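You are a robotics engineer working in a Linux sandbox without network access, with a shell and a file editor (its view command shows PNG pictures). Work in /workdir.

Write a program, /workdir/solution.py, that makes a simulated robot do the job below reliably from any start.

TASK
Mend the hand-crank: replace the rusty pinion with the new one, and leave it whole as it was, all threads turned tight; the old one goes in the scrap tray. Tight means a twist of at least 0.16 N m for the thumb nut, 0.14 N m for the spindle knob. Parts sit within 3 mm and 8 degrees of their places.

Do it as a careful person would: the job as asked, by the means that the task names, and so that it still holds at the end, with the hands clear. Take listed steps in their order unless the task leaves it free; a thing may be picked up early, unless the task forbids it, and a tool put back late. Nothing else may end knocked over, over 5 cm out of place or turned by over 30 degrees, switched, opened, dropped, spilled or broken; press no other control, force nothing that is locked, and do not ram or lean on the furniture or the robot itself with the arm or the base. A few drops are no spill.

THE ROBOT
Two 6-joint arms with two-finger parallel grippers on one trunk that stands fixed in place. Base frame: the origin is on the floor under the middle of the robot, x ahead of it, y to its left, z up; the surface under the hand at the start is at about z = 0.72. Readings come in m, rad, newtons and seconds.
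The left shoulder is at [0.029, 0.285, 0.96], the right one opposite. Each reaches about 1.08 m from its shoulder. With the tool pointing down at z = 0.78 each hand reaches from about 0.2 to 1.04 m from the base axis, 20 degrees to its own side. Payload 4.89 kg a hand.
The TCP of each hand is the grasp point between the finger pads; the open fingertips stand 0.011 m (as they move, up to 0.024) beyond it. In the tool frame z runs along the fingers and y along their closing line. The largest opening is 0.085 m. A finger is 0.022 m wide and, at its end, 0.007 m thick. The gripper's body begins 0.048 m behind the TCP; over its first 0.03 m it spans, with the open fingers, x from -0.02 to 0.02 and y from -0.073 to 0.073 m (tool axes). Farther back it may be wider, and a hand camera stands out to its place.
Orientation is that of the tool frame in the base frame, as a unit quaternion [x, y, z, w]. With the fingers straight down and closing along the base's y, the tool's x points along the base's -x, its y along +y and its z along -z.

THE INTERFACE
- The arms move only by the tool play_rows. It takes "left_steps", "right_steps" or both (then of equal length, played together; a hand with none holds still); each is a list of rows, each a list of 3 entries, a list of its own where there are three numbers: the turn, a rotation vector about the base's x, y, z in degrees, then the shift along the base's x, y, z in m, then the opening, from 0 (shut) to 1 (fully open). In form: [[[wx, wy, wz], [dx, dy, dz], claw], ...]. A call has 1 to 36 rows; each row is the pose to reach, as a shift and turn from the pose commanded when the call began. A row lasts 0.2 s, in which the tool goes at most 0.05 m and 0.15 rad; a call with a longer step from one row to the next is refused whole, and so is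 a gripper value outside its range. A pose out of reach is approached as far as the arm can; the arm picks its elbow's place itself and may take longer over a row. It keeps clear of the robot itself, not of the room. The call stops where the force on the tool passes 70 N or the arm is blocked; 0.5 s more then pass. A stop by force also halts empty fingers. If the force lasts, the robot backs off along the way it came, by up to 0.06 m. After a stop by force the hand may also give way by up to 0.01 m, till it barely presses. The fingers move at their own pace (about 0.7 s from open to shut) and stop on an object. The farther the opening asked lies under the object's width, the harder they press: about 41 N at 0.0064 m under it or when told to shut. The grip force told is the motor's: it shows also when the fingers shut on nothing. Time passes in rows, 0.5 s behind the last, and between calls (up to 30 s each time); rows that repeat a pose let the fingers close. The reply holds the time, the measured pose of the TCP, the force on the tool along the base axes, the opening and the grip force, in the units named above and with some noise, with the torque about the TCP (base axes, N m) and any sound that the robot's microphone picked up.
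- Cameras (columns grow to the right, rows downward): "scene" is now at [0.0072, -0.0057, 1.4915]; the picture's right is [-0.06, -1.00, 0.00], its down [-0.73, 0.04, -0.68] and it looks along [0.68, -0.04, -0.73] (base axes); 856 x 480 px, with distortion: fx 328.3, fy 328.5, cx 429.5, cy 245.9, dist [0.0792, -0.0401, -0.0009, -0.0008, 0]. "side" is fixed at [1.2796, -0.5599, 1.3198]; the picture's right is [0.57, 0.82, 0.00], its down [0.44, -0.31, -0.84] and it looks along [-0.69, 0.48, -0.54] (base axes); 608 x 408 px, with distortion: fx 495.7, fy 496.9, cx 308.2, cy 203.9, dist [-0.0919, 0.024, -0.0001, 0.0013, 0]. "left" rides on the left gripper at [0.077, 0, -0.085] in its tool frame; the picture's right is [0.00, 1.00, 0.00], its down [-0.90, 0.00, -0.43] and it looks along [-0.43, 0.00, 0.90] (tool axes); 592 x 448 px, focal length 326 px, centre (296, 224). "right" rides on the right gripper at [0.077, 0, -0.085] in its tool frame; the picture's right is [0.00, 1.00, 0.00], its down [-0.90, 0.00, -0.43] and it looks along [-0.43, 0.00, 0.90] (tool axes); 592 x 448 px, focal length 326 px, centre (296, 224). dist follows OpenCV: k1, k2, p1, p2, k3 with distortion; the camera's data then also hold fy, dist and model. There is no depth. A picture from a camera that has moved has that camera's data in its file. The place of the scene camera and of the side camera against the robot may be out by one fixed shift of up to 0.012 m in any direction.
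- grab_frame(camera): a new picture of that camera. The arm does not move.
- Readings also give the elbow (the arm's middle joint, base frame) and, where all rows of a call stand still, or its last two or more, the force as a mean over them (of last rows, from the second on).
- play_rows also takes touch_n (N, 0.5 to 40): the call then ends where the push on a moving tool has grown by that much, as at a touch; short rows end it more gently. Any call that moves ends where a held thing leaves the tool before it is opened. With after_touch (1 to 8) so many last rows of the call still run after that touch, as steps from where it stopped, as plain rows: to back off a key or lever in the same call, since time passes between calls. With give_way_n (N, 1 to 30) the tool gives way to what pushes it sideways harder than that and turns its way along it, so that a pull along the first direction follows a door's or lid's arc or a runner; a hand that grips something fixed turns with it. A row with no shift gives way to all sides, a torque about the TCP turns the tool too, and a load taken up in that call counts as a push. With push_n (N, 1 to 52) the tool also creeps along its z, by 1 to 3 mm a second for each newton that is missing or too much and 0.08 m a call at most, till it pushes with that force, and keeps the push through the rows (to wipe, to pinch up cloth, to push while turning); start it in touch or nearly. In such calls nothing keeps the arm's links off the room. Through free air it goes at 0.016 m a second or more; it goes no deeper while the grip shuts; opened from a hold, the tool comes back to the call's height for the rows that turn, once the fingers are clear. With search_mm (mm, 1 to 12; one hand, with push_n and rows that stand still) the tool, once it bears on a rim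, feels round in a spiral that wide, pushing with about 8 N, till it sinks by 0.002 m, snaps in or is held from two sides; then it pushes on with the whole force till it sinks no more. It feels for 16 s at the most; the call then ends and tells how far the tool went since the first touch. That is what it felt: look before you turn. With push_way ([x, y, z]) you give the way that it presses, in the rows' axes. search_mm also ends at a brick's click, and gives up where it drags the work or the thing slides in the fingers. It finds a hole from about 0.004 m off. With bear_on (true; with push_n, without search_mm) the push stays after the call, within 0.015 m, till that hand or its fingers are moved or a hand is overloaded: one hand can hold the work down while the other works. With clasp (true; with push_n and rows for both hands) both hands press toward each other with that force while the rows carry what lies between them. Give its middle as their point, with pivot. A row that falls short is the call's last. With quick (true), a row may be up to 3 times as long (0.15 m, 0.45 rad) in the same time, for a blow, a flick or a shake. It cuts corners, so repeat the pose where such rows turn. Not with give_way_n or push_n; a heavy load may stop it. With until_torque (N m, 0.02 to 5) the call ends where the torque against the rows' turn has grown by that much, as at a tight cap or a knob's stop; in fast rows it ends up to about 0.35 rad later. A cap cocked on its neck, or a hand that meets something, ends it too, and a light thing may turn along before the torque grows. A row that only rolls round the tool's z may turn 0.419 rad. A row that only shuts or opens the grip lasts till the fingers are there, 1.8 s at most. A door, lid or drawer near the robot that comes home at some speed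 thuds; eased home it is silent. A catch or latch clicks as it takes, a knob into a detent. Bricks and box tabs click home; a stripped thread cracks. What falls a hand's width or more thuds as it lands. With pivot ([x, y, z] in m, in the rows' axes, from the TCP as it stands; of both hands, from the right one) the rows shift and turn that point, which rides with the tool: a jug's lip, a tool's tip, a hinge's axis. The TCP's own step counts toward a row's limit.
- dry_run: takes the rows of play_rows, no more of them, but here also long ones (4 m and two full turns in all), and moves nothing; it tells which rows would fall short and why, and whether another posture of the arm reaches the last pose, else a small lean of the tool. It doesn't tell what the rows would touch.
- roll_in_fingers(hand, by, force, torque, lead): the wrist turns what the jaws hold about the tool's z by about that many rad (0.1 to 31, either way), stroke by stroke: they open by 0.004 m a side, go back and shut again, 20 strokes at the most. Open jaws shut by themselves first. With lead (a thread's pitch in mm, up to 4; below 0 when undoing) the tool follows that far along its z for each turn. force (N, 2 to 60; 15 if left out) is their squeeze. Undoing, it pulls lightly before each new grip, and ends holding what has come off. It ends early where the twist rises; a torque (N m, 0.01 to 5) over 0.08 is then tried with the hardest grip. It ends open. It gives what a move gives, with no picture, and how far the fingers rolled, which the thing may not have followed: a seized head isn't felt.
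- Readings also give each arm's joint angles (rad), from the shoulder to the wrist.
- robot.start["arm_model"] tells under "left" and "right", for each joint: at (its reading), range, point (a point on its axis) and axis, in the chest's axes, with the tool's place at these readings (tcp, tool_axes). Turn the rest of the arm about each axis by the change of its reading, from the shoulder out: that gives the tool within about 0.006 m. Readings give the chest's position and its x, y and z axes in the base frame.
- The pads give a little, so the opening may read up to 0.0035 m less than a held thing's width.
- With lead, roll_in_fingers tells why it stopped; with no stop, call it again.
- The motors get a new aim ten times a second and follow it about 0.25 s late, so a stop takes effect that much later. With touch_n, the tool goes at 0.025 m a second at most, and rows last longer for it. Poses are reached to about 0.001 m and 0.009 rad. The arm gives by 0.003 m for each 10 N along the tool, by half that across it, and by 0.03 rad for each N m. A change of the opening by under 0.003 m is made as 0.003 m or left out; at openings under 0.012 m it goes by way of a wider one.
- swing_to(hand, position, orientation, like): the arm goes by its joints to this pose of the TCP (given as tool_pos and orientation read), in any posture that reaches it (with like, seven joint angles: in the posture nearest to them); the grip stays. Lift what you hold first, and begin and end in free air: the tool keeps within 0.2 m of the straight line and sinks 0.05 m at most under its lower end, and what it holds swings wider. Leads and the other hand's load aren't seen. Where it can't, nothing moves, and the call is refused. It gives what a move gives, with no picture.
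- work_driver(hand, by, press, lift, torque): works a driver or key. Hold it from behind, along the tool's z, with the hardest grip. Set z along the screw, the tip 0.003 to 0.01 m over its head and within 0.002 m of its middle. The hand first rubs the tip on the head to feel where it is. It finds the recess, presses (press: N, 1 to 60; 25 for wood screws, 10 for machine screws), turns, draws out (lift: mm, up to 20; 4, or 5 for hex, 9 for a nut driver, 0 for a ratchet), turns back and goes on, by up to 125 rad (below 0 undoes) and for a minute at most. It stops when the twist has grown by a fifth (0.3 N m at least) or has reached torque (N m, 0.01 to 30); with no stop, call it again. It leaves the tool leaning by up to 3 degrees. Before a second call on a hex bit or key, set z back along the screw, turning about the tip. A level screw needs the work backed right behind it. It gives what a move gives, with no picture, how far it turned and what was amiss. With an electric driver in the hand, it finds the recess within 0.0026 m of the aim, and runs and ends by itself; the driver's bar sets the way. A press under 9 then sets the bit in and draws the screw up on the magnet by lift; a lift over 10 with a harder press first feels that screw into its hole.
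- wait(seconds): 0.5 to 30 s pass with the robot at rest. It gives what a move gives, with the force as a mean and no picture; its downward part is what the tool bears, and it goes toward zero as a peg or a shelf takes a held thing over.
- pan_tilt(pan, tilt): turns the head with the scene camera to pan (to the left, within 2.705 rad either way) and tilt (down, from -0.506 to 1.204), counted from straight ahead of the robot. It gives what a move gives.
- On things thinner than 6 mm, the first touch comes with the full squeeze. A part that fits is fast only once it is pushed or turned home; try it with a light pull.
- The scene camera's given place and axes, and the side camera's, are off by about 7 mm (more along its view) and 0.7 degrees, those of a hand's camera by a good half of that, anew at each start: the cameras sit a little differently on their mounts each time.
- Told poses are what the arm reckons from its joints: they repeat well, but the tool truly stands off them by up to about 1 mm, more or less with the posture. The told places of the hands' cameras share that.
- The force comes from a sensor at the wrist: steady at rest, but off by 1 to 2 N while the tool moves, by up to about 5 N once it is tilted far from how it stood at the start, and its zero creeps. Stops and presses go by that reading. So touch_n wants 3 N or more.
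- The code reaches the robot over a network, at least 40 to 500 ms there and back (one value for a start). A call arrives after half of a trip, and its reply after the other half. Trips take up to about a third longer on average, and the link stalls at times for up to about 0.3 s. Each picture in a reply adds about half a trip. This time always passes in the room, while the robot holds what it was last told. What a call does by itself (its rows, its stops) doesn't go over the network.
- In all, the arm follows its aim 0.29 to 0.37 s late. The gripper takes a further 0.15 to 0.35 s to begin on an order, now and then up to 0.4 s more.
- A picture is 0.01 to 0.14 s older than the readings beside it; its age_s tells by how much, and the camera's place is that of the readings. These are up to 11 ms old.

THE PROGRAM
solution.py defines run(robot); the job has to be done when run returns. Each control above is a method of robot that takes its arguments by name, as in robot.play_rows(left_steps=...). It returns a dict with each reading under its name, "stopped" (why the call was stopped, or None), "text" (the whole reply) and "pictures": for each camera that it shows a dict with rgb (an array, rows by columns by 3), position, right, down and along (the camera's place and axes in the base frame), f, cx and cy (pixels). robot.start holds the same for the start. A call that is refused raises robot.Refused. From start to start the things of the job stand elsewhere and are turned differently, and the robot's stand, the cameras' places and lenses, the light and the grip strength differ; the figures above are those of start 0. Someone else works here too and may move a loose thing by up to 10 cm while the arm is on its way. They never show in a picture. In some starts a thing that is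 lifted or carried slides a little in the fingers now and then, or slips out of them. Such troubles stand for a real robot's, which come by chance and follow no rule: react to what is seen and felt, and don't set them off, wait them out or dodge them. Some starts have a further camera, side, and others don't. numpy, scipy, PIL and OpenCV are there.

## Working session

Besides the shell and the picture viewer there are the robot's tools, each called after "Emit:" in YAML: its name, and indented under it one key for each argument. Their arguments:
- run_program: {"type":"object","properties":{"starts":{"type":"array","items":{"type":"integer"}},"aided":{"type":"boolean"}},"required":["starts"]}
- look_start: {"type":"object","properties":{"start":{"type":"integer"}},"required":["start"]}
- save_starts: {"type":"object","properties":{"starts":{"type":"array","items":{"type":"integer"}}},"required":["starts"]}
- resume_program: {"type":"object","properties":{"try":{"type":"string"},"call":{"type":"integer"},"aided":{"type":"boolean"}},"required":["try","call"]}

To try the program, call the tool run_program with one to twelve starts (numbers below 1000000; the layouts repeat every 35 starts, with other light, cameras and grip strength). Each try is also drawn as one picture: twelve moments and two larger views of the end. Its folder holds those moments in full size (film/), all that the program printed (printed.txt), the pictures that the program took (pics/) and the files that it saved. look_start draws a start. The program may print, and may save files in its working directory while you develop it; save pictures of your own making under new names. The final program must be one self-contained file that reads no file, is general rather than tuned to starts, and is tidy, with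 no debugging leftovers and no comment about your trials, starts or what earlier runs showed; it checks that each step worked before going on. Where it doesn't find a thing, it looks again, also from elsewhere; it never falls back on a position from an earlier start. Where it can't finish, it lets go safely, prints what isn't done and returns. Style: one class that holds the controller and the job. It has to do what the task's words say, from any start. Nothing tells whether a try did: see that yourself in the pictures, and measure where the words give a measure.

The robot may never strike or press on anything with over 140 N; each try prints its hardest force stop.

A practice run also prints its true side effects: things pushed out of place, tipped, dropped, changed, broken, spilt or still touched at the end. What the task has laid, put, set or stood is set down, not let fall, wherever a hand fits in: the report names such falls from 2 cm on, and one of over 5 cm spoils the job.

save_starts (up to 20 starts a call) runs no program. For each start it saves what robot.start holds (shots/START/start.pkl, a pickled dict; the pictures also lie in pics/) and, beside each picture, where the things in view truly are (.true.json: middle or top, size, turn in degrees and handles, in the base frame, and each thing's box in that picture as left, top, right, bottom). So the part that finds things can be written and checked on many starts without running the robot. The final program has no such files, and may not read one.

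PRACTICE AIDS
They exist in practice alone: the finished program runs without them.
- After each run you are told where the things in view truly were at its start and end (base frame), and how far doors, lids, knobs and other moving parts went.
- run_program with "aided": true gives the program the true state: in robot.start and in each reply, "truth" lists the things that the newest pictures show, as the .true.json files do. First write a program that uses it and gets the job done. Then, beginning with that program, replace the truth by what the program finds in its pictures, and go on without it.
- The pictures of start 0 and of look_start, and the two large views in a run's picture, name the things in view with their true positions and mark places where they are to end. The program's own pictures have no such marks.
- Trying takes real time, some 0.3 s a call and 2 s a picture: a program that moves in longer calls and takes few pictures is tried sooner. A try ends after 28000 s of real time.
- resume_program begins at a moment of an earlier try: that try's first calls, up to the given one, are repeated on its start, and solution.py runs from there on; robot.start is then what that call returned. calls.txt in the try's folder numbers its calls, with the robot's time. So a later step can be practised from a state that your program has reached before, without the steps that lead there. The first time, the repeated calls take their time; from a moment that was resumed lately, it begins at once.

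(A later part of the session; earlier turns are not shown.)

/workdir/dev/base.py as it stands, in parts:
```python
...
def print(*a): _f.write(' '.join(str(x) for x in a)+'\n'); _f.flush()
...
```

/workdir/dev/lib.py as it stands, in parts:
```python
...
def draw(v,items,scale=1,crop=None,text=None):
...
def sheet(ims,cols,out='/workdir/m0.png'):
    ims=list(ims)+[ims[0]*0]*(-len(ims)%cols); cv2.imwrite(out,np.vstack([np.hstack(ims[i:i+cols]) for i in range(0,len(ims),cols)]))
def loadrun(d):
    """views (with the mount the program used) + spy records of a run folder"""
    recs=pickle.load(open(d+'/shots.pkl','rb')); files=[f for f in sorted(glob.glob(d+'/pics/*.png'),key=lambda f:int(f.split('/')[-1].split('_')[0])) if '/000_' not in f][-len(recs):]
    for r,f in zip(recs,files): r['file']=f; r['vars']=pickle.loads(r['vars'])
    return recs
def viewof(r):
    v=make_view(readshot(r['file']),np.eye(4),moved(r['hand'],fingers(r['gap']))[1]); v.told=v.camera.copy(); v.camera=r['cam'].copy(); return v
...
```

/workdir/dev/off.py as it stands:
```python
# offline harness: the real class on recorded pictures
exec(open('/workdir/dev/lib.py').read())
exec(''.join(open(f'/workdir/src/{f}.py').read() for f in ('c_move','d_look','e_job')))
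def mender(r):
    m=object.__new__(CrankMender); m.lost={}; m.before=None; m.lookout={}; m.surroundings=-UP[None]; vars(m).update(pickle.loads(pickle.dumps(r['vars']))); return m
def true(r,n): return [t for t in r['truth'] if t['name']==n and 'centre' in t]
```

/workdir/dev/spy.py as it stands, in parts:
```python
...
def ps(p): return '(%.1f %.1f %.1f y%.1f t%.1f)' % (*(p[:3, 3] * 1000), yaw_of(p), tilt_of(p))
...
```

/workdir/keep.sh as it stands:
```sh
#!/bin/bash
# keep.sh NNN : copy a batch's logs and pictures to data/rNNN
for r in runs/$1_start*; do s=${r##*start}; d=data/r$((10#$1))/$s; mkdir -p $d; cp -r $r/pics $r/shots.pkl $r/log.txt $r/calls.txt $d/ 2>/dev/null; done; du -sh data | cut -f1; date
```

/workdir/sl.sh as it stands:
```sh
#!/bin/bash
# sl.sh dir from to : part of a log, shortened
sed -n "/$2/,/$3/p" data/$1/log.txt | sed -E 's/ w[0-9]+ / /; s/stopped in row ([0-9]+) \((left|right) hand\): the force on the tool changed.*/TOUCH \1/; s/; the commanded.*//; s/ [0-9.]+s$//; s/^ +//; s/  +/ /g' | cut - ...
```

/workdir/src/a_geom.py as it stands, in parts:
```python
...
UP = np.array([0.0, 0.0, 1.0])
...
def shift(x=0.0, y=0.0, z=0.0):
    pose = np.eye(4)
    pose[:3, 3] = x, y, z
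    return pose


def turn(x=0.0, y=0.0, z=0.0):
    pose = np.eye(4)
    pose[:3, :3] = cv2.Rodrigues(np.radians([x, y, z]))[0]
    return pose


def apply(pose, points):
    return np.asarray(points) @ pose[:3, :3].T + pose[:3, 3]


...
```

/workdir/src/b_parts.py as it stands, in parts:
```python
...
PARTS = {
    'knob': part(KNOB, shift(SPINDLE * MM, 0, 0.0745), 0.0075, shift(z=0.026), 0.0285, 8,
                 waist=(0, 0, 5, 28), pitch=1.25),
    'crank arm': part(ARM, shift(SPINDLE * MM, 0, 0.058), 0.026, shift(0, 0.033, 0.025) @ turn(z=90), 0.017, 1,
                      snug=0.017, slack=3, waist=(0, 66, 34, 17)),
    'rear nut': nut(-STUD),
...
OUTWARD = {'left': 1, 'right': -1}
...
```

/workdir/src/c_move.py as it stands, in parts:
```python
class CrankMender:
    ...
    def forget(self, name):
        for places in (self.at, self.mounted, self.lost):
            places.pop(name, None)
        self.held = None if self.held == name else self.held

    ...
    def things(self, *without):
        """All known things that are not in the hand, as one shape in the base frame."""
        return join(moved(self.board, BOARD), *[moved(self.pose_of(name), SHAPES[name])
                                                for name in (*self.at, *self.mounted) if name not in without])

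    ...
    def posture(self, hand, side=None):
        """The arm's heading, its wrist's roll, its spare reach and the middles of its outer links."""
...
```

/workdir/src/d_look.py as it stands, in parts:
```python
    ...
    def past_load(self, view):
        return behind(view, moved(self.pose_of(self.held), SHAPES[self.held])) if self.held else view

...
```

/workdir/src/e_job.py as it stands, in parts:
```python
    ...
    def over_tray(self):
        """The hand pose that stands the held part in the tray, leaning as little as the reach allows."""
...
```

Emit:
run_program:
  starts: [39,58,62,45,67,42,48,53,55,57,59,61]
  aided: true

```text
start 39: the program ran to its end; ended at 2056 s after 629 calls; force stops 0; side effects: none; picture: runs/022_start39/film.png
truly, at the start (base frame, m): crank back plate middle [0.826, -0.031, 0.769], turned -99.0 degrees; large gear middle [0.828, -0.018, 0.772], turned -99.0 degrees; new pinion middle [0.769, 0.217, 0.738], turned -30.0 degrees; gear cover middle [0.826, -0.031, 0.758], turned -99.0 degrees; crank arm middle [0.858, -0.023, 0.807], turned -99.0 degrees; thumb nut middle [0.838, 0.039, 0.778], turned -99.0 degrees; thumb nut middle [0.814, -0.101, 0.778], turned -99.0 degrees; spindle knob middle [0.828, -0.018, 0.809], turned -99.0 degrees; scrap tray top [0.805, -0.205, 0.731], turned -96.0 degrees; yellow baby t-shirt middle [0.853, -0.486, 0.756], its own corners (two of the hem, then the upper outer ends) [[0.817, -0.502, 0.731], [0.809, -0.437, 0.726], [0.819, -0.422, 0.725], [0.912, -0.543, 0.725]], the middle of its top edge [0.846, -0.449, 0.758], 21% lying open; pink washing basket middle [0.848, -0.48, 0.75], turned -96.0 degrees; scrap tray middle [0.805, -0.205, 0.738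], turned -96.0 degrees
truly, at the end (base frame, m): crank back plate middle [0.825, -0.031, 0.769], turned -100.0 degrees; large gear middle [0.827, -0.019, 0.772], turned -100.0 degrees; new pinion middle [0.819, -0.066, 0.754], turned 35.0 degrees; gear cover middle [0.825, -0.032, 0.758], turned -99.0 degrees; crank arm middle [0.857, -0.025, 0.807], turned -102.0 degrees; thumb nut middle [0.837, 0.039, 0.778], turned -100.0 degrees; thumb nut middle [0.813, -0.101, 0.778], turned -125.0 degrees; spindle knob middle [0.827, -0.018, 0.809], turned 126.0 degrees; rusty pinion middle [0.806, -0.205, 0.742], turned -152.0 degrees; scrap tray top [0.805, -0.205, 0.731], turned -96.0 degrees
cpu 71 wall 03:22:36+5318 ['t968 put_on: the new pinion has been stood up', 't1073 put_on: the plate is nowhere to be seen', 't1374 put_on: the rear nut is not between the fingers', 't1535 put_on: the rear nut has been stood up']

start 58: the program ran to its end; ended at 2171 s after 883 calls; force stops 0; side effects: none; picture: runs/022_start58/film.png
truly, at the start (base frame, m): crank back plate middle [0.819, 0.018, 0.769], turned 5.0 degrees; large gear middle [0.806, 0.017, 0.772], turned 5.0 degrees; new pinion middle [0.673, -0.207, 0.737], turned 121.0 degrees; gear cover middle [0.819, 0.018, 0.758], turned 5.0 degrees; crank arm middle [0.803, 0.047, 0.807], turned 5.0 degrees; thumb nut middle [0.748, 0.012, 0.778], turned 5.0 degrees; thumb nut middle [0.889, 0.025, 0.778], turned 5.0 degrees; spindle knob middle [0.806, 0.017, 0.809], turned 5.0 degrees; scrap tray top [1.012, 0.016, 0.731], turned -18.0 degrees; crank leaflet middle [0.894, 0.236, 0.853], turned 1.0 degrees; teal pile middle [0.402, -0.044, 0.77], turned 2.0 degrees; folded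 baby t-shirt middle [0.404, -0.037, 0.75], turned 3.0 degrees; folded baby t-shirt middle [0.402, -0.041, 0.73], turned 2.0 degrees; green felt board middle [0.871, -0.048, 0.73], turned 2.0 degrees
truly, at the end (base frame, m): crank back plate middle [0.789, 0.0, 0.769], turned 6.0 degrees; large gear middle [0.776, -0.001, 0.772], turned 6.0 degrees; new pinion middle [0.673, -0.209, 0.736], turned 121.0 degrees; gear cover middle [0.617, -0.044, 0.741], turned 62.0 degrees; crank arm middle [0.774, -0.119, 0.749], turned -88.0 degrees; thumb nut middle [0.704, -0.152, 0.733], turned -119.0 degrees; thumb nut middle [0.585, -0.157, 0.733], turned -118.0 degrees; spindle knob middle [0.644, -0.145, 0.734], turned -43.0 degrees; rusty pinion middle [0.767, -0.16, 0.738], turned 152.0 degrees; scrap tray top [1.012, 0.016, 0.731], turned -18.0 degrees
Stopped because the rusty pinion is nowhere to be seen. Not done: scrap the rusty pinion, put on the new pinion, put on the cover, put on the front nut, put on the rear nut, put on the crank arm, put on the knob.
cpu 240 wall 03:23:13+4330 ['t981 scrap: the hand has no room or reach there', 't1035 scrap: the hand has no room or reach there', 't1086 scrap: the hand has no room or reach there', 't1138 scrap: the hand has no room or reach there', 't1176 scrap: the rusty pinion is not where it was', 't1358 scrap: the rusty pinion is nowhere to be seen', 't1516 scrap: the rusty pinion is nowhere to be seen', 't1702 scrap: the rusty pinion is nowhere to be seen', 't1918 scrap: the rusty pinion is nowhere to be seen', 't2154 scrap: the rusty pinion is nowhere to be seen']

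start 62: the program ran to its end; ended at 1289 s after 428 calls; force stops 0; side effects: none; picture: runs/022_start62/film.png
truly, at the start (base frame, m): crank back plate middle [0.806, 0.028, 0.769], turned -10.0 degrees; large gear middle [0.793, 0.031, 0.772], turned -10.0 degrees; new pinion middle [0.635, -0.125, 0.738], turned -104.0 degrees; gear cover middle [0.806, 0.028, 0.758], turned -10.0 degrees; crank arm middle [0.799, 0.06, 0.807], turned -10.0 degrees; thumb nut middle [0.736, 0.041, 0.778], turned -10.0 degrees; thumb nut middle [0.876, 0.016, 0.778], turned -10.0 degrees; spindle knob middle [0.793, 0.031, 0.809], turned -10.0 degrees; scrap tray top [0.996, -0.036, 0.731], turned 7.0 degrees; crank leaflet middle [0.744, 0.297, 0.853], turned -4.0 degrees; teal pile middle [0.319, -0.018, 0.77], turned 6.0 degrees; folded baby t-shirt middle [0.321, -0.011, 0.75], turned 7.0 degrees
truly, at the end (base frame, m): crank back plate middle [0.8, 0.034, 0.769], turned -11.0 degrees; large gear middle [0.788, 0.036, 0.772], turned -10.0 degrees; new pinion middle [0.835, 0.027, 0.754], turned -58.0 degrees; gear cover middle [0.606, 0.004, 0.741], turned -53.0 degrees; crank arm middle [0.777, -0.079, 0.749], turned -113.0 degrees; thumb nut middle [0.552, -0.102, 0.733], turned 7.0 degrees; thumb nut middle [0.505, 0.043, 0.733], turned -23.0 degrees; spindle knob middle [0.694, -0.106, 0.734], turned -115.0 degrees; rusty pinion middle [0.999, -0.04, 0.742], turned -85.0 degrees; scrap tray top [0.996, -0.036, 0.731], turned 7.0 degrees
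Stopped because the hand has no room or reach there. Not done: put on the cover, put on the front nut, put on the rear nut, put on the crank arm, put on the knob.
cpu 49 wall 03:22:33+3065 ['t1077 put_on: the plate is nowhere to be seen', 't1170 put_on: the hand has no room or reach there', 't1194 put_on: the hand has no room or reach there', 't1208 put_on: the hand has no room or reach there', 't1221 put_on: the hand has no room or reach there', 't1230 put_on: the hand has no room or reach there', 't1240 put_on: the hand has no room or reach there', 't1249 put_on: the hand has no room or reach there', 't1258 put_on: the hand has no room or reach there', 't1268 put_on: the hand has no room or reach there', 't1277 put_on: the hand has no room or reach there']

start 45: the program ran to its end; ended at 1084 s after 321 calls; force stops 0; side effects: none; picture: runs/022_start45/film.png
truly, at the start (base frame, m): crank back plate middle [0.852, 0.181, 0.769], turned -23.0 degrees; large gear middle [0.84, 0.186, 0.772], turned -23.0 degrees; new pinion middle [0.699, 0.068, 0.738], turned 146.0 degrees; gear cover middle [0.852, 0.181, 0.758], turned -23.0 degrees; crank arm middle [0.852, 0.214, 0.807], turned -23.0 degrees; thumb nut middle [0.786, 0.209, 0.778], turned -23.0 degrees; thumb nut middle [0.917, 0.154, 0.778], turned -23.0 degrees; spindle knob middle [0.84, 0.186, 0.809], turned -23.0 degrees; scrap tray top [1.062, 0.109, 0.731], turned 5.0 degrees; crank leaflet middle [0.78, 0.423, 0.853], turned 9.0 degrees; teal pile middle [0.387, 0.124, 0.77], turned 6.0 degrees; folded baby t-shirt middle [0.389, 0.131, 0.75], turned 6.0 degrees
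truly, at the end (base frame, m): crank back plate middle [0.852, 0.181, 0.769], turned -23.0 degrees; large gear middle [0.839, 0.186, 0.772], turned -22.0 degrees; new pinion middle [0.699, 0.068, 0.738], turned 146.0 degrees; gear cover middle [0.637, 0.162, 0.741], turned -25.0 degrees; crank arm middle [0.799, 0.078, 0.749], turned -115.0 degrees; thumb nut middle [0.875, 0.067, 0.733], turned 35.0 degrees; thumb nut middle [0.658, 0.029, 0.733], turned -85.0 degrees; spindle knob middle [0.604, 0.065, 0.734], turned 5.0 degrees; rusty pinion middle [0.884, 0.168, 0.754], turned -5.0 degrees; scrap tray top [1.062, 0.109, 0.731], turned 5.0 degrees
Stopped because the rusty pinion has slipped out of the fingers. Not done: scrap the rusty pinion, put on the new pinion, put on the cover, put on the front nut, put on the rear nut, put on the crank arm, put on the knob.
cpu 42 wall 03:22:03+2689 ['t935 scrap: the hand has no room or reach there', 't950 scrap: the hand has no room or reach there', 't965 scrap: the hand has no room or reach there', 't977 scrap: the hand has no room or reach there', 't989 scrap: the hand has no room or reach there', 't1001 scrap: the hand has no room or reach there', 't1013 scrap: the hand has no room or reach there', 't1025 scrap: the hand has no room or reach there', 't1037 scrap: the hand has no room or reach there', 't1073 scrap: the rusty pinion has slipped out of the fingers']

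start 67: the program ran to its end; ended at 2165 s after 686 calls; force stops 0; side effects: none; picture: runs/022_start67/film.png
truly, at the start (base frame, m): crank back plate middle [0.814, 0.096, 0.769], turned -86.0 degrees; new pinion middle [0.616, 0.136, 0.737], turned -100.0 degrees; gear cover middle [0.814, 0.096, 0.758], turned -86.0 degrees; crank arm middle [0.843, 0.111, 0.807], turned -86.0 degrees; thumb nut middle [0.808, 0.167, 0.778], turned -86.0 degrees; thumb nut middle [0.819, 0.025, 0.778], turned -86.0 degrees; spindle knob middle [0.813, 0.109, 0.809], turned -86.0 degrees; scrap tray top [0.744, -0.142, 0.731], turned -26.0 degrees; teal pile middle [0.78, 0.407, 0.77], turned -88.0 degrees; folded baby t-shirt middle [0.787, 0.406, 0.75], turned -87.0 degrees; folded baby t-shirt middle [0.782, 0.407, 0.73], turned -88.0 degrees; scrap tray middle [0.744, -0.142, 0.738], turned -26.0 degrees; green felt board middle [0.777, -0.062, 0.73], turned -87.0 degrees
truly, at the end (base frame, m): crank back plate middle [0.813, 0.096, 0.769], turned -86.0 degrees; new pinion middle [0.815, 0.061, 0.754], turned 169.0 degrees; gear cover middle [0.813, 0.097, 0.758], turned -86.0 degrees; crank arm middle [0.842, 0.111, 0.807], turned -87.0 degrees; thumb nut middle [0.808, 0.167, 0.778], turned 7.0 degrees; thumb nut middle [0.818, 0.025, 0.778], turned 130.0 degrees; spindle knob middle [0.812, 0.109, 0.809], turned -45.0 degrees; rusty pinion middle [0.747, -0.143, 0.742], turned -8.0 degrees; scrap tray top [0.741, -0.141, 0.731], turned -26.0 degrees
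cpu 75 wall 03:22:33+5547 ['t1430 put_on: the rear nut has slipped out of the fingers', 't1563 put_on: the rear nut is no longer between the fingers', 't1639 put_on: the rear nut has been stood up']

start 42: the program ran to its end; ended at 1765 s after 429 calls; force stops 0; side effects: none; picture: runs/022_start42/film.png
truly, at the start (base frame, m): crank back plate middle [0.733, -0.099, 0.769], turned 19.0 degrees; large gear middle [0.72, -0.103, 0.772], turned 19.0 degrees; new pinion middle [0.591, -0.238, 0.738], turned -136.0 degrees; gear cover middle [0.733, -0.099, 0.758], turned 19.0 degrees; crank arm middle [0.711, -0.075, 0.807], turned 19.0 degrees; thumb nut middle [0.666, -0.122, 0.778], turned 19.0 degrees; thumb nut middle [0.8, -0.076, 0.778], turned 19.0 degrees; spindle knob middle [0.72, -0.103, 0.809], turned 19.0 degrees; scrap tray top [0.975, -0.2, 0.731], turned -1.0 degrees; crank leaflet middle [0.768, 0.151, 0.853], turned -4.0 degrees; teal pile middle [0.308, -0.089, 0.77], turned -1.0 degrees; folded baby t-shirt middle [0.31, -0.082, 0.75], turned -1.0 degrees; folded baby t-shirt middle [0.308, -0.087, 0.73], turned -2.0 degrees; green felt board middle [0.776, -0.136, 0.73], turned -1.0 degrees
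truly, at the end (base frame, m): crank back plate middle [0.733, -0.099, 0.769], turned 19.0 degrees; large gear middle [0.72, -0.104, 0.772], turned 19.0 degrees; new pinion middle [0.766, -0.088, 0.754], turned -118.0 degrees; gear cover middle [0.733, -0.1, 0.758], turned 18.0 degrees; crank arm middle [0.711, -0.075, 0.807], turned 17.0 degrees; thumb nut middle [0.665, -0.122, 0.778], turned -31.0 degrees; thumb nut middle [0.8, -0.077, 0.778], turned -5.0 degrees; spindle knob middle [0.72, -0.104, 0.809], turned -13.0 degrees; rusty pinion middle [0.977, -0.2, 0.742], turned 28.0 degrees; scrap tray top [0.975, -0.2, 0.731], turned -1.0 degrees
cpu 34 wall 03:23:14+4886 []

start 48: the program ran to its end; ended at 2009 s after 592 calls; force stops 0; side effects: none; picture: runs/022_start48/film.png
truly, at the start (base frame, m): crank back plate middle [0.708, 0.056, 0.769], turned -79.0 degrees; large gear middle [0.706, 0.069, 0.772], turned -79.0 degrees; new pinion middle [0.609, 0.214, 0.738], turned 13.0 degrees; gear cover middle [0.708, 0.056, 0.758], turned -79.0 degrees; crank arm middle [0.736, 0.075, 0.807], turned -79.0 degrees; thumb nut middle [0.695, 0.126, 0.778], turned -79.0 degrees; thumb nut middle [0.722, -0.013, 0.778], turned -79.0 degrees; spindle knob middle [0.706, 0.069, 0.809], turned -79.0 degrees; scrap tray top [0.696, -0.184, 0.731], turned -85.0 degrees; scrap tray middle [0.696, -0.184, 0.738], turned -85.0 degrees; green felt board middle [0.739, 0.02, 0.73], turned -85.0 degrees; teal pile middle [0.723, 0.489, 0.77], turned -85.0 degrees
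truly, at the end (base frame, m): crank back plate middle [0.707, 0.056, 0.769], turned -79.0 degrees; large gear middle [0.705, 0.068, 0.772], turned -78.0 degrees; new pinion middle [0.714, 0.021, 0.754], turned 85.0 degrees; gear cover middle [0.708, 0.055, 0.758], turned -79.0 degrees; crank arm middle [0.735, 0.073, 0.807], turned -80.0 degrees; thumb nut middle [0.694, 0.125, 0.778], turned -8.0 degrees; thumb nut middle [0.721, -0.014, 0.778], turned -43.0 degrees; spindle knob middle [0.705, 0.068, 0.809], turned 41.0 degrees; rusty pinion middle [0.696, -0.183, 0.742], turned -148.0 degrees; scrap tray top [0.696, -0.184, 0.731], turned -85.0 degrees; teal pile middle [0.723, 0.489, 0.77], turned -85.0 degrees
cpu 64 wall 03:22:03+5220 ['t1080 put_on: the front nut has slipped out of the fingers', 't1281 put_on: the front nut has been stood up']

start 53: the program ran to its end; ended at 1916 s after 439 calls; force stops 0; side effects: none; picture: runs/022_start53/film.png
truly, at the start (base frame, m): crank back plate middle [0.708, -0.063, 0.769], turned 37.0 degrees; large gear middle [0.697, -0.071, 0.772], turned 37.0 degrees; new pinion middle [0.562, -0.115, 0.738], turned -1.0 degrees; gear cover middle [0.708, -0.063, 0.758], turned 37.0 degrees; crank arm middle [0.679, -0.047, 0.807], turned 37.0 degrees; thumb nut middle [0.651, -0.106, 0.778], turned 37.0 degrees; thumb nut middle [0.764, -0.02, 0.778], turned 37.0 degrees; spindle knob middle [0.697, -0.071, 0.809], turned 37.0 degrees; scrap tray top [0.907, -0.073, 0.731], turned 174.0 degrees; crank leaflet middle [0.824, 0.215, 0.853], turned 3.0 degrees; teal pile middle [0.294, -0.04, 0.77], turned 0.0 degrees; folded baby t-shirt middle [0.296, -0.033, 0.75], turned 0.0 degrees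; green felt board middle [0.762, -0.067, 0.73], turned -1.0 degrees
truly, at the end (base frame, m): crank back plate middle [0.707, -0.064, 0.769], turned 37.0 degrees; large gear middle [0.697, -0.071, 0.772], turned 36.0 degrees; new pinion middle [0.735, -0.042, 0.754], turned 23.0 degrees; gear cover middle [0.707, -0.063, 0.758], turned 37.0 degrees; crank arm middle [0.68, -0.046, 0.807], turned 34.0 degrees; thumb nut middle [0.651, -0.107, 0.778], turned -69.0 degrees; thumb nut middle [0.764, -0.021, 0.778], turned 104.0 degrees; spindle knob middle [0.697, -0.071, 0.809], turned 38.0 degrees; rusty pinion middle [0.907, -0.074, 0.742], turned 36.0 degrees; scrap tray top [0.907, -0.073, 0.731], turned 174.0 degrees
cpu 35 wall 03:23:12+5120 []

start 55: the program ran to its end; ended at 1790 s after 451 calls; force stops 0; side effects: none; picture: runs/022_start55/film.png
truly, at the start (base frame, m): crank back plate middle [0.784, -0.074, 0.769], turned -6.0 degrees; large gear middle [0.771, -0.073, 0.772], turned -6.0 degrees; new pinion middle [0.584, -0.139, 0.738], turned -14.0 degrees; gear cover middle [0.784, -0.074, 0.758], turned -6.0 degrees; crank arm middle [0.775, -0.042, 0.807], turned -6.0 degrees; thumb nut middle [0.714, -0.066, 0.778], turned -6.0 degrees; thumb nut middle [0.855, -0.082, 0.778], turned -6.0 degrees; spindle knob middle [0.771, -0.073, 0.809], turned -6.0 degrees; scrap tray top [0.975, -0.084, 0.731], turned -1.0 degrees; crank leaflet middle [0.773, 0.264, 0.853], turned -3.0 degrees; green felt board middle [0.776, -0.021, 0.73], turned -1.0 degrees
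truly, at the end (base frame, m): crank back plate middle [0.784, -0.074, 0.769], turned -6.0 degrees; large gear middle [0.771, -0.073, 0.772], turned -7.0 degrees; new pinion middle [0.819, -0.078, 0.754], turned -21.0 degrees; gear cover middle [0.784, -0.074, 0.758], turned -6.0 degrees; crank arm middle [0.775, -0.043, 0.807], turned -8.0 degrees; thumb nut middle [0.713, -0.067, 0.778], turned 33.0 degrees; thumb nut middle [0.855, -0.082, 0.778], turned -30.0 degrees; spindle knob middle [0.771, -0.073, 0.809], turned -96.0 degrees; rusty pinion middle [0.978, -0.082, 0.742], turned 41.0 degrees; scrap tray top [0.975, -0.084, 0.731], turned -1.0 degrees
cpu 40 wall 03:22:02+5036 []

start 57: the program ran to its end; ended at 1803 s after 448 calls; force stops 0; side effects: none; picture: runs/022_start57/film.png
truly, at the start (base frame, m): crank back plate middle [0.722, 0.054, 0.769], turned -83.0 degrees; large gear middle [0.721, 0.067, 0.772], turned -83.0 degrees; new pinion middle [0.582, 0.185, 0.738], turned -52.0 degrees; gear cover middle [0.722, 0.054, 0.758], turned -83.0 degrees; crank arm middle [0.751, 0.071, 0.807], turned -83.0 degrees; thumb nut middle [0.714, 0.125, 0.778], turned -83.0 degrees; thumb nut middle [0.731, -0.016, 0.778], turned -83.0 degrees; spindle knob middle [0.721, 0.067, 0.809], turned -83.0 degrees; scrap tray top [0.657, -0.17, 0.731], turned -88.0 degrees; scrap tray middle [0.657, -0.17, 0.738], turned -88.0 degrees; teal pile middle [0.718, 0.501, 0.77], turned -88.0 degrees; folded baby t-shirt middle [0.725, 0.5, 0.75], turned -88.0 degrees; folded baby t-shirt middle [0.72, 0.501, 0.73], turned -89.0 degrees; green felt board middle [0.711, 0.032, 0.73], turned -88.0 degrees
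truly, at the end (base frame, m): crank back plate middle [0.722, 0.054, 0.769], turned -83.0 degrees; large gear middle [0.72, 0.066, 0.772], turned -83.0 degrees; new pinion middle [0.726, 0.019, 0.754], turned 22.0 degrees; gear cover middle [0.722, 0.053, 0.758], turned -83.0 degrees; crank arm middle [0.75, 0.07, 0.807], turned -85.0 degrees; thumb nut middle [0.713, 0.124, 0.778], turned -101.0 degrees; thumb nut middle [0.73, -0.017, 0.778], turned -165.0 degrees; spindle knob middle [0.72, 0.067, 0.809], turned -98.0 degrees; rusty pinion middle [0.657, -0.169, 0.742], turned -147.0 degrees; scrap tray top [0.657, -0.17, 0.731], turned -88.0 degrees; teal pile middle [0.718, 0.501, 0.77], turned -88.0 degrees
cpu 37 wall 03:22:35+5071 []

start 59: the program ran to its end; ended at 1814 s after 448 calls; force stops 0; side effects: none; picture: runs/022_start59/film.png
truly, at the start (base frame, m): crank back plate middle [0.826, -0.1, 0.769], turned 7.0 degrees; large gear middle [0.813, -0.102, 0.772], turned 7.0 degrees; new pinion middle [0.624, -0.178, 0.738], turned 47.0 degrees; gear cover middle [0.826, -0.1, 0.758], turned 7.0 degrees; crank arm middle [0.809, -0.072, 0.807], turned 7.0 degrees; thumb nut middle [0.755, -0.109, 0.778], turned 7.0 degrees; thumb nut middle [0.896, -0.092, 0.778], turned 7.0 degrees; spindle knob middle [0.813, -0.102, 0.809], turned 7.0 degrees; scrap tray top [1.03, -0.122, 0.731], turned -2.0 degrees; crank leaflet middle [0.809, 0.216, 0.853], turned 1.0 degrees; green felt board middle [0.833, -0.055, 0.73], turned -2.0 degrees
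truly, at the end (base frame, m): crank back plate middle [0.826, -0.101, 0.769], turned 7.0 degrees; large gear middle [0.812, -0.102, 0.772], turned 7.0 degrees; new pinion middle [0.861, -0.096, 0.754], turned 52.0 degrees; gear cover middle [0.825, -0.1, 0.758], turned 7.0 degrees; crank arm middle [0.809, -0.072, 0.807], turned 6.0 degrees; thumb nut middle [0.755, -0.109, 0.778], turned 42.0 degrees; thumb nut middle [0.896, -0.092, 0.778], turned 13.0 degrees; spindle knob middle [0.813, -0.102, 0.809], turned 31.0 degrees; rusty pinion middle [1.035, -0.123, 0.742], turned -59.0 degrees; scrap tray top [1.03, -0.122, 0.731], turned -2.0 degrees
cpu 36 wall 03:23:15+5338 []

start 61: the program ran to its end; ended at 1756 s after 465 calls; force stops 0; side effects: none; picture: runs/022_start61/film.png
truly, at the start (base frame, m): crank back plate middle [0.647, 0.062, 0.769], turned -85.0 degrees; large gear middle [0.646, 0.075, 0.772], turned -85.0 degrees; new pinion middle [0.639, 0.204, 0.738], turned 76.0 degrees; gear cover middle [0.647, 0.062, 0.758], turned -85.0 degrees; crank arm middle [0.676, 0.078, 0.807], turned -85.0 degrees; thumb nut middle [0.641, 0.133, 0.778], turned -85.0 degrees; thumb nut middle [0.654, -0.009, 0.778], turned -85.0 degrees; spindle knob middle [0.646, 0.075, 0.809], turned -85.0 degrees; scrap tray top [0.674, -0.212, 0.731], turned -86.0 degrees; scrap tray middle [0.674, -0.212, 0.738], turned -86.0 degrees; teal pile middle [0.712, 0.46, 0.77], turned -86.0 degrees; folded baby t-shirt middle [0.719, 0.459, 0.75], turned -86.0 degrees; folded baby t-shirt middle [0.715, 0.46, 0.73], turned -87.0 degrees; green felt board middle [0.721, -0.009, 0.73], turned -86.0 degrees
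truly, at the end (base frame, m): crank back plate middle [0.647, 0.062, 0.769], turned -85.0 degrees; large gear middle [0.646, 0.075, 0.772], turned -84.0 degrees; new pinion middle [0.651, 0.027, 0.754], turned 110.0 degrees; gear cover middle [0.648, 0.062, 0.758], turned -85.0 degrees; crank arm middle [0.677, 0.077, 0.807], turned -86.0 degrees; thumb nut middle [0.64, 0.132, 0.778], turned -71.0 degrees; thumb nut middle [0.654, -0.009, 0.778], turned -102.0 degrees; spindle knob middle [0.646, 0.075, 0.809], turned -39.0 degrees; rusty pinion middle [0.675, -0.211, 0.742], turned -150.0 degrees; scrap tray top [0.674, -0.212, 0.731], turned -86.0 degrees; teal pile middle [0.712, 0.46, 0.77], turned -86.0 degrees
cpu 39 wall 03:22:02+4961 ['t1244 put_on: the rear nut is not where it was']
```

```bash
cd /workdir && ./keep.sh 022 && cp -r src src_r22; ls data/r22/58; ls data/r22/58/pics | wc -l; cat /tmp/neg.txt 2>/dev/null | wc -l
```

```text
1.9G
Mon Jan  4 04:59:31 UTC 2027
calls.txt
log.txt
pics
shots.pkl
344
0
```

```bash
cd /workdir
cat > /tmp/a.py <<'EOF'
exec(open('/workdir/dev/off.py').read())
for s in (58,45,62):
    R=loadrun(f'data/r22/{s}'); l=[t for x in R[:12] for t in true(x,'crank leaflet')][0]
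    i=[k for k,r in enumerate(R) if r['by']=='reach_on_crank' and 'cover' not in r['vars']['mounted']][0]
    r=R[i]; m=mender(r); type(m).hand=r['hand']; m.state={m.side+'_finger_gap':.0155}
    m.forget('rusty pinion'); m.held='rusty pinion'; m.in_hand=inv(PARTS['rusty pinion'].grip)
    L=shift(*l['centre'])@turn(z=l['yaw']); S=apply(inv(L),m.surroundings[m.surroundings[:,2]>.95])
    print(s,m.side,'sheet x',S[:,0].min().round(3),S[:,0].max().round(3),'y',S[:,1].max().round(3))
    for side in OUTWARD:
      for sur in (m.surroundings,-UP[None]):
        k=mender(r); vars(k).update(vars(m)); k.side=side; k.surroundings=sur; k.state={side+'_finger_gap':.0155}
        try: h=k.over_tray(); print('  ',side,len(sur),ps(h),round(k.posture(h).spare,3))
        except RuntimeError as e: print('  ',side,len(sur),e)
EOF
python3 /tmp/a.py; grep LEAFLET data/r22/{58,45,62}/log.txt | cut -c1-130; ./sl.sh r22/62 "STEP put_on new" "zzz" 130 | grep -E "locate|TROUBLE|PIC|STEP" | head -50
```

```text
58 left sheet x -0.22 0.22 y 0.049
   left 853 the hand has no room or reach there
   left 1 (997.9 19.4 769.8 y74.4 t35.0) 0.025
   right 853 (998.0 11.2 769.8 y107.2 t35.0) 0.012
   right 1 (998.0 11.2 769.8 y107.2 t35.0) 0.012
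45 left sheet x -0.274 0.367 y 0.057
   left 1023 (1047.6 111.3 769.4 y80.1 t35.0) 0.01
   left 1 (1048.8 115.0 769.4 y65.1 t35.0) 0.011
   right 1023 the hand has no room or reach there
   right 1 the hand has no room or reach there
62 left sheet x -0.298 0.342 y 0.058
   left 1023 (981.5 -30.3 769.4 y71.5 t35.0) 0.019
   left 1 (981.5 -30.3 769.4 y71.5 t35.0) 0.019
   right 1023 (983.1 -38.2 770.1 y104.8 t30.0) 0.034
   right 1 (983.1 -38.2 770.1 y104.8 t30.0) 0.034
data/r22/58/log.txt:    locate map_surroundings LEAFLET (911.7 140.7 727.0 y3.0 t0.0) q=0.11 d  0.0s
data/r22/58/log.txt:    locate map_surroundings LEAFLET (896.4 137.2 727.6 y1.2 t0.0) q=0.57 d  0.0s
data/r22/45/log.txt:    locate map_surroundings LEAFLET (935.2 341.3 727.0 y7.2 t0.0) q=0.37 d  0.0s
data/r22/45/log.txt:    locate map_surroundings LEAFLET (799.5 328.2 727.2 y10.1 t0.0) q=0.21 d  0.1s
data/r22/62/log.txt:    locate map_surroundings LEAFLET (882.6 192.7 727.0 y-4.2 t0.0) q=0.42 d  0.1s
data/r22/62/log.txt:    locate map_surroundings LEAFLET (739.6 205.3 727.2 y-3.5 t0.0) q=0.22 d  0.0s
STEP put_on new pinion
PIC 41 overview 
locate spot plate (1036.6 -47.4 727.2 y6.9 t0.0) q=0.30 d 
PIC 42 overview 
locate spot plate (1036.2 -47.9 727.2 y7.0 t0.0) q=0.29 d 
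PIC 43 overview 
locate spot plate (1035.3 -47.7 727.2 y7.0 t0.0) q=0.30 d 
PIC 44 overview 
locate spot plate (1035.0 -47.9 727.2 y6.9 t0.0) q=0.30 d 
PIC 45 overview 
locate spot plate (1035.6 -47.9 727.2 y6.9 t0.0) q=0.30 d 
TROUBLE the plate is nowhere to be seen
PIC 46 overview 
locate spot plate (1036.8 -45.6 727.2 y9.5 t0.0) q=0.27 d 
PIC 47 overview 
locate spot plate (1036.6 -45.4 727.2 y9.6 t0.0) q=0.26 d 
PIC 48 overview 
locate spot plate (1036.4 -45.7 727.2 y9.4 t0.0) q=0.27 d 
PIC 49 overview 
locate spot plate (1036.5 -45.7 727.2 y9.5 t0.0) q=0.27 d 
PIC 50 overview 
locate spot plate (800.5 33.4 727.2 y-10.4 t0.0) q=0.73 d 
PIC 51 look_round 
locate follow_crank (800.4 33.8 727.2 y-10.3 t0.0) q=0.68 d (-0.1 0.4 0.0 y0.1 t0.0)
locate follow_mounted gear (787.5 36.1 743.2 y-10.1 t0.0) q=0.61 d (-0.3 -0.1 0.0 y0.4 t0.0)
PIC 52 follow_loose 
locate follow_loose PINION (635.2 -124.6 727.4 y16.3 t0.4) q=0.64 d (-0.1 0.2 -0.0 y-0.1 t0.0)
PIC 53 pick_up new pinion[-0.3 -0.3 -0.9] dy-0 tilt0
locate measure_hold (635.2 -124.7 727.4 y-51.5 t0.5) q=0.57 d (0.1 -0.1 0.0 y-0.5 t0.0)
PIC 54 insert new pinion[-0.1 0.2 -0.2] dy-0 tilt1
locate measure_hold (834.9 27.2 796.7 y-2.9 t0.3) q=0.41 d (-0.3 0.3 -0.0 y0.8 t0.0)
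locate follow_crank (800.7 33.8 727.2 y-10.5 t0.0) q=0.67 d (0.1 0.1 0.0 y-0.0 t0.0)
PIC 55 is_home 
locate follow_crank (800.8 33.7 727.2 y-10.5 t0.0) q=0.62 d (0.1 -0.1 0.0 y0.0 t0.0)
locate follow_mounted new pinion (834.9 27.2 744.8 y62.3 t0.7) q=0.54 d (-0.3 0.0 1.6 y-0.7 t0.7)
STEP put_on cover
PIC 56 overview new pinion[ 0.2 -0.2 -2.3] dy-0 tilt0
locate spot plate (800.6 34.0 727.2 y-10.5 t0.0) q=0.47 d 
PIC 57 overview new pinion[ 0.2 -0.2 -2.3] dy-0 tilt0
locate spot plate (800.1 33.5 727.2 y-10.4 t0.0) q=0.52 d 
PIC 58 overview new pinion[ 0.2 -0.2 -2.3] dy-0 tilt0
locate spot plate (800.6 34.3 727.2 y-10.5 t0.0) q=0.48 d 
PIC 59 overview new pinion[ 0.2 -0.2 -2.3] dy-0 tilt0
locate spot plate (800.0 33.5 727.2 y-10.4 t0.0) q=0.55 d 
TROUBLE the hand has no room or reach there
PIC 60 overview new pinion[ 0.9 0.1 -2.3] dy-0 tilt0
locate spot plate (799.9 33.5 727.2 y-10.4 t0.0) q=0.55 d 
PIC 61 overview new pinion[ 0.9 0.1 -2.3] dy-0 tilt0
locate spot plate (800.1 33.6 727.2 y-10.4 t0.0) q=0.55 d 
PIC 62 overview new pinion[ 0.9 0.1 -2.3] dy-0 tilt0
```

```bash
cd /workdir && cat > dev/pv.py <<'EOF'
# pv.py dir ids... : recorded pictures with what the program then believed
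import sys; A=sys.argv[1:]
exec(open('/workdir/dev/off.py').read())
ims=[]
for a in A:
    if '/' in a: R=loadrun('data/'+a); d=a; continue
    r=R[int(a)]; m=mender(r); type(m).hand=r['hand']; v=viewof(r)
    im=draw(m.past_load(v),[(m.things(),np.eye(4))],text=d+' '+a); ims.append(im if len(A)<6 else cv2.resize(im,None,fx=.66,fy=.66,interpolation=cv2.INTER_AREA))
sheet(ims,2 if len(A)<6 else 3)
EOF
python3 dev/pv.py r22/62 41 43 50 56 59 r22/39 57; grep -h "spot plate" data/r22/39/log.txt | cut -c20-80 | sed -n '8,26p'
```

```text
te (780.7 -212.0 727.9 y-96.1 t0.0) q=0.17 d  0.7s
te (776.9 -248.0 727.9 y-95.8 t0.0) q=0.19 d  0.7s
te (825.7 -31.1 727.9 y-99.1 t0.0) q=0.64 d  0.7s
te (825.8 -31.1 727.9 y-99.1 t0.0) q=0.75 d  0.5s
te (825.6 -31.2 727.9 y-99.0 t0.0) q=0.75 d  0.4s
te (825.6 -31.3 727.9 y-99.0 t0.0) q=0.75 d  0.5s
te (945.5 -199.2 727.9 y-95.9 t0.0) q=0.15 d  0.6s
te (791.3 -186.2 727.9 y-95.7 t0.0) q=0.12 d  0.6s
te (871.5 270.3 727.9 y174.4 t0.0) q=0.13 d  0.7s
te (790.9 -183.9 727.9 y-95.5 t0.0) q=0.14 d  0.6s
te (871.6 270.4 727.9 y174.4 t0.0) q=0.13 d  0.6s
te (825.6 -31.0 727.9 y-99.0 t0.0) q=0.68 d  0.7s
te (825.8 -31.4 727.9 y-99.1 t0.0) q=0.84 d  0.7s
te (825.3 -31.5 727.9 y-99.3 t0.0) q=0.86 d  0.8s
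te (825.3 -31.2 727.9 y-99.3 t0.0) q=0.84 d  0.9s
te (825.3 -31.6 727.9 y-99.3 t0.0) q=0.84 d  0.9s
te (825.1 -31.5 727.9 y-99.3 t0.0) q=0.85 d  0.9s
te (825.3 -31.3 727.9 y-99.3 t0.0) q=0.85 d  0.9s
te (825.1 -31.2 727.9 y-99.2 t0.0) q=0.86 d  0.9s
```

View /workdir/m0.png

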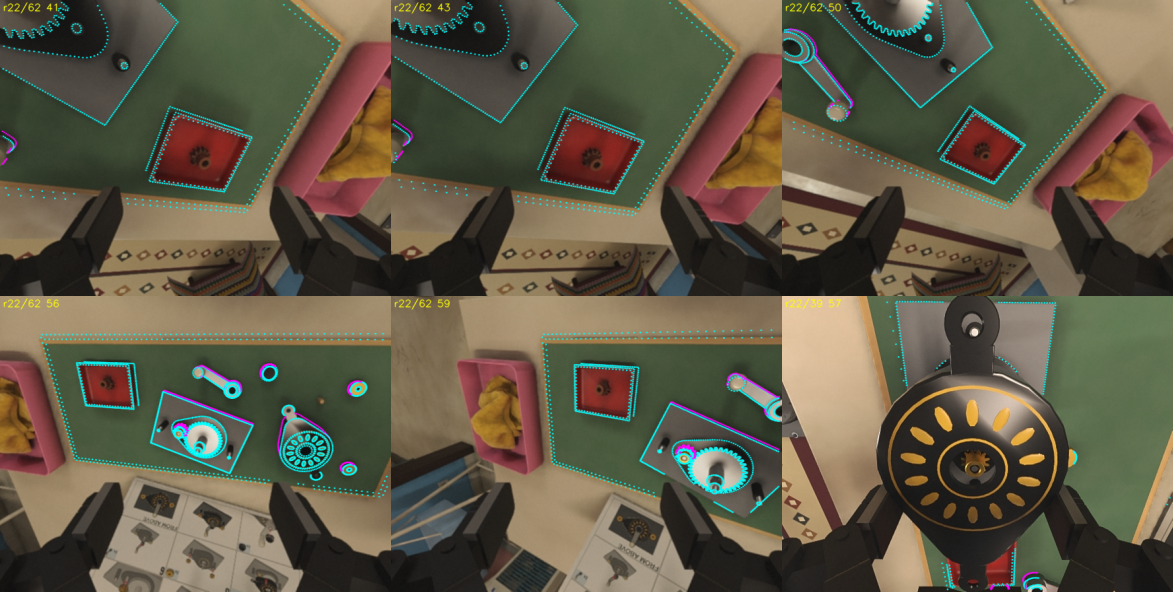

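```bash
cd /workdir && ./sl.sh r22/62 "STEP scrap" "PIC 43" 230 | tail -24; ./sl.sh r22/62 "PIC 49" "PIC 51" 150;  grep -n "PIC 4[1-2] " data/r22/62/log.txt; sed -n '318,328p' data/r22/62/calls.txt | cut -c1-200
```

```text
t1045 travel<overview (957.8 -25.7 831.5 y-108.9 t35.0) F[-1.4, 0.1, 1.0] g85.1/0 
t1047 travel<overview (937.7 -29.1 865.0 y-72.7 t24.7) F[-0.8, -0.2, 1.0] g85.1/0 
t1048 travel<overview (935.5 -29.2 866.5 y-71.6 t24.4) F[-0.2, -0.5, 1.0] g85.1/0 
t1049 travel<overview (934.1 -28.0 867.0 y-70.5 t23.8) F[-0.5, -0.8, 0.7] g85.1/0 
t1050 travel<overview (932.9 -28.6 868.1 y-69.5 t23.9) F[-0.1, -0.2, 0.6] g85.1/0 
t1052 travel<overview (931.0 -27.4 869.4 y-68.6 t23.8) F[-0.5, -0.7, 0.4] g85.1/0 
t1053 travel<overview (929.6 -27.0 869.2 y-67.1 t23.3) F[-0.5, -0.4, 0.6] g85.1/0 
t1054 travel<overview (927.7 -26.8 871.3 y-66.1 t23.3) F[-0.4, -0.6, 1.1] g85.1/0 
t1055 travel<overview (926.6 -25.7 871.4 y-65.0 t22.7) F[-0.4, -0.5, 1.0] g85.1/0 
t1056 travel<overview (924.3 -26.0 872.5 y-64.1 t22.7) F[-0.1, -0.6, 0.9] g85.1/0 
t1057 travel<overview (923.8 -24.9 873.5 y-62.9 t22.5) F[-0.1, -0.5, 0.4] g85.1/0 
t1058 travel<overview (921.7 -25.3 874.7 y-61.9 t22.4) F[-0.7, -0.6, 0.5] g85.1/0 
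t1059 travel<overview (920.4 -24.2 875.3 y-60.7 t21.9) F[-0.7, -0.4, 0.7] g85.1/0 
PIC 40 overview rusty pinion[ 2.9 -2.4 -6.3] dy1 tilt0
locate spot TRAY (995.7 -35.2 727.2 y6.5 t0.0) q=0.77 d 
STEP put_on new pinion
t1062 travel<overview (918.5 -24.4 876.3 y-59.6 t21.9) F[-0.5, -0.5, 0.8] g85.1/0 
PIC 41 overview 
locate spot plate (1036.6 -47.4 727.2 y6.9 t0.0) q=0.30 d 
t1066 travel<overview (917.9 -23.3 877.1 y-58.6 t21.3) F[-0.5, -0.6, 0.4] g85.1/0 
PIC 42 overview 
locate spot plate (1036.2 -47.9 727.2 y7.0 t0.0) q=0.29 d 
t1069 travel<overview (915.7 -23.6 878.2 y-57.0 t21.0) F[-0.3, -0.3, 0.6] g85.1/0 
PIC 43 overview 
PIC 49 overview 
locate spot plate (1036.5 -45.7 727.2 y9.5 t0.0) q=0.27 d 
t1098 travel<overview (884.8 -28.4 937.3 y-46.2 t18.9) F[-0.4, -0.6, 0.8] g85.1/0 
PIC 50 overview 
locate spot plate (800.5 33.4 727.2 y-10.4 t0.0) q=0.73 d 
t1103 travel<look_round (811.3 28.1 851.4 y-18.6 t0.2) F[-0.2, -0.4, 0.6] g85.1/0 
PIC 51 look_round 
267:   PIC 41 overview 
270:   PIC 42 overview 
318 1132.9 s wait
319 1133.1 s grab_frame
320 1136.2 s play_rows
321 1137.4 s wait
322 1138.9 s play_rows
323 1144.5 s play_rows
324 1146.0 s play_rows
325 1148.1 s play_rows
326 1150.0 s play_rows
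327 1151.5 s wait
328 1151.7 s grab_frame
```

```bash
cd /workdir && ./sl.sh r22/39 "STEP put_on new" "STEP put_on cover" 125 | grep -v "locate inspect" | head -48
```

```text
STEP put_on new pinion
t928 travel<overview (853.6 -30.4 1025.1 y-4.9 t25.8) F[0.6, 0.4, 1.0] g85.3/0 
PIC 36 overview new pinion[-0. -0.7 -1.7] dy-1 tilt0
locate spot plate (825.8 -31.1 727.9 y-99.1 t0.0) q=0.75 d 
t933 travel<look_round (851.4 -10.3 856.5 y18.4 t0.3) F[-0.6, 0.5, 0.2] g85.3/0 
t934 travel<look_round (851.6 -10.3 851.9 y18.9 t0.3) F[-0.4, 0.9, 0.5] g85.3/0 
PIC 37 look_round new pinion[-0. -0.7 -1.7] dy-1 tilt0
locate follow_crank (825.3 -31.3 727.9 y-99.1 t0.0) q=0.73 d (0.4 -0.4 0.0 y0.0 t0.0)
locate follow_mounted gear (827.5 -18.5 743.9 y-99.2 t0.0) q=0.59 d (0.0 0.2 0.0 y-0.2 t0.0)
t937 travel<stand_up (755.2 211.1 837.3 y29.8 t15.0) F[-0.3, 0.4, 1.7] g85.3/0 
t938 travel<stand_up (755.4 209.2 799.8 y29.7 t15.2) F[-0.2, 0.9, 1.5] g85.3/0 
t940 set_gap<reach_for (755.7 209.3 799.6 y29.7 t15.2) F[-0.6, 0.3, 1.4] g38.8/0 
t941 reach_for<stand_up (758.2 212.8 784.0 y30.4 t14.8) F[-0.9, 0.4, 1.7] g38.8/0 
t944 feel<reach_for (766.3 216.7 756.3 y29.7 t15.0) F[-0.7, 0.4, 1.2] g38.8/0 
t946 settle<reach_for (765.2 216.6 755.7 y30.3 t15.1) F[-0.6, 0.4, 1.3] g38.8/0 
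t948 set_gap<hold (765.2 216.6 755.7 y30.3 t15.1) F[-0.4, 0.8, 1.3] g27.2/42 
t949 rise<stand_up (765.3 216.8 785.6 y30.3 t15.1) F[-0.5, 0.8, 0.4] g27.2/42 
t951 travel<set_down (765.2 216.6 851.9 y30.3 t15.1) F[-1.0, 0.4, 0.1] g27.2/43 
t956 travel<set_down (905.5 -122.4 853.5 y-45.1 t10.0) F[-1.0, 0.8, 0.2] g27.2/43 
t958 travel<set_down (904.3 -122.5 774.4 y-44.9 t10.1) F[-0.9, 0.8, 0.6] g27.2/43 
t963 feel<set_down (905.2 -122.5 756.8 y-44.9 t10.1) F[-0.7, 0.8, 1.6] g27.2/43 TOUCH 19
t964 set_gap<release (905.2 -122.5 756.8 y-44.9 t10.1) F[-0.8, 1.1, 1.3] g39.1/0 
t966 release<set_down (898.6 -116.0 801.4 y-44.9 t10.1) F[-1.2, 0.4, 0.5] g39.1/0 
t968 set_gap<release (898.4 -116.2 800.7 y-44.9 t9.9) F[-0.9, 0.1, 0.9] g84.7/0 
TROUBLE the new pinion has been stood up
t969 rise<let_go (899.4 -116.0 810.6 y-44.9 t9.9) F[-0.6, 0.3, 0.3] g84.7/0 
t970 set_gap<release (899.2 -116.1 810.3 y-44.9 t9.9) F[-0.5, 0.2, 0.1] g84.7/0 
t972 release<let_go (893.4 -110.3 854.3 y-44.9 t9.9) F[-0.5, 0.0, 0.3] g84.7/0 
t972 set_gap<release (893.5 -110.4 854.4 y-44.9 t9.9) F[-0.6, 0.0, -0.1] g84.7/0 
t973 travel<overview (893.3 -110.5 855.9 y-44.9 t9.9) F[-0.7, 0.0, 0.0] g84.7/0 
t976 travel<overview (853.3 -30.7 1025.0 y-4.7 t26.2) F[0.2, 0.9, 0.0] g84.7/0 
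PIC 38 overview LOST new pinion [0.906, -0.124, 0.738] tilt0
locate spot plate (825.6 -31.2 727.9 y-99.0 t0.0) q=0.75 d 
t980 travel<look_round (864.6 -53.1 982.5 y24.1 t19.6) F[0.4, 1.2, -0.3] g84.7/0 
t981 travel<look_round (864.5 -55.4 974.7 y26.8 t18.9) F[0.4, 0.6, 0.6] g84.7/0 
PIC 39 look_round LOST new pinion [0.906, -0.124, 0.738] tilt0
t984 travel<look_round (893.4 -126.7 850.1 y10.9 t0.0) F[-0.7, 1.1, 1.0] g84.7/0 
t985 travel<look_round (893.5 -126.8 792.5 y10.9 t0.2) F[-0.3, 0.1, 0.6] g84.7/0 
PIC 40 look_round LOST new pinion [0.906, -0.124, 0.738] tilt0
t990 travel<look_round (906.4 -130.8 792.3 y-89.0 t0.2) F[-0.5, 0.6, 0.2] g84.7/0 
PIC 41 look_round LOST new pinion [0.906, -0.124, 0.738] tilt0
t998 travel<overview (907.0 -130.8 855.0 y-88.9 t0.1) F[-0.8, 0.1, -0.6] g84.7/0 
t1002 travel<overview (852.0 -29.6 1025.3 y-5.1 t26.0) F[0.7, 1.2, 0.3] g84.7/0 
PIC 42 overview new pinion[ 0.1 -0.8 -1.6] dy-0 tilt0
locate spot plate (825.6 -31.3 727.9 y-99.0 t0.0) q=0.75 d 
t1006 travel<look_round (852.8 -10.2 856.9 y19.1 t0.2) F[-1.0, 0.5, 0.6] g84.7/0 
t1007 travel<look_round (851.5 -10.5 851.4 y18.6 t0.1) F[-0.6, 0.9, 0.8] g84.7/0 
PIC 43 look_round new pinion[ 0.1 -0.8 -1.6] dy-0 tilt0
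```

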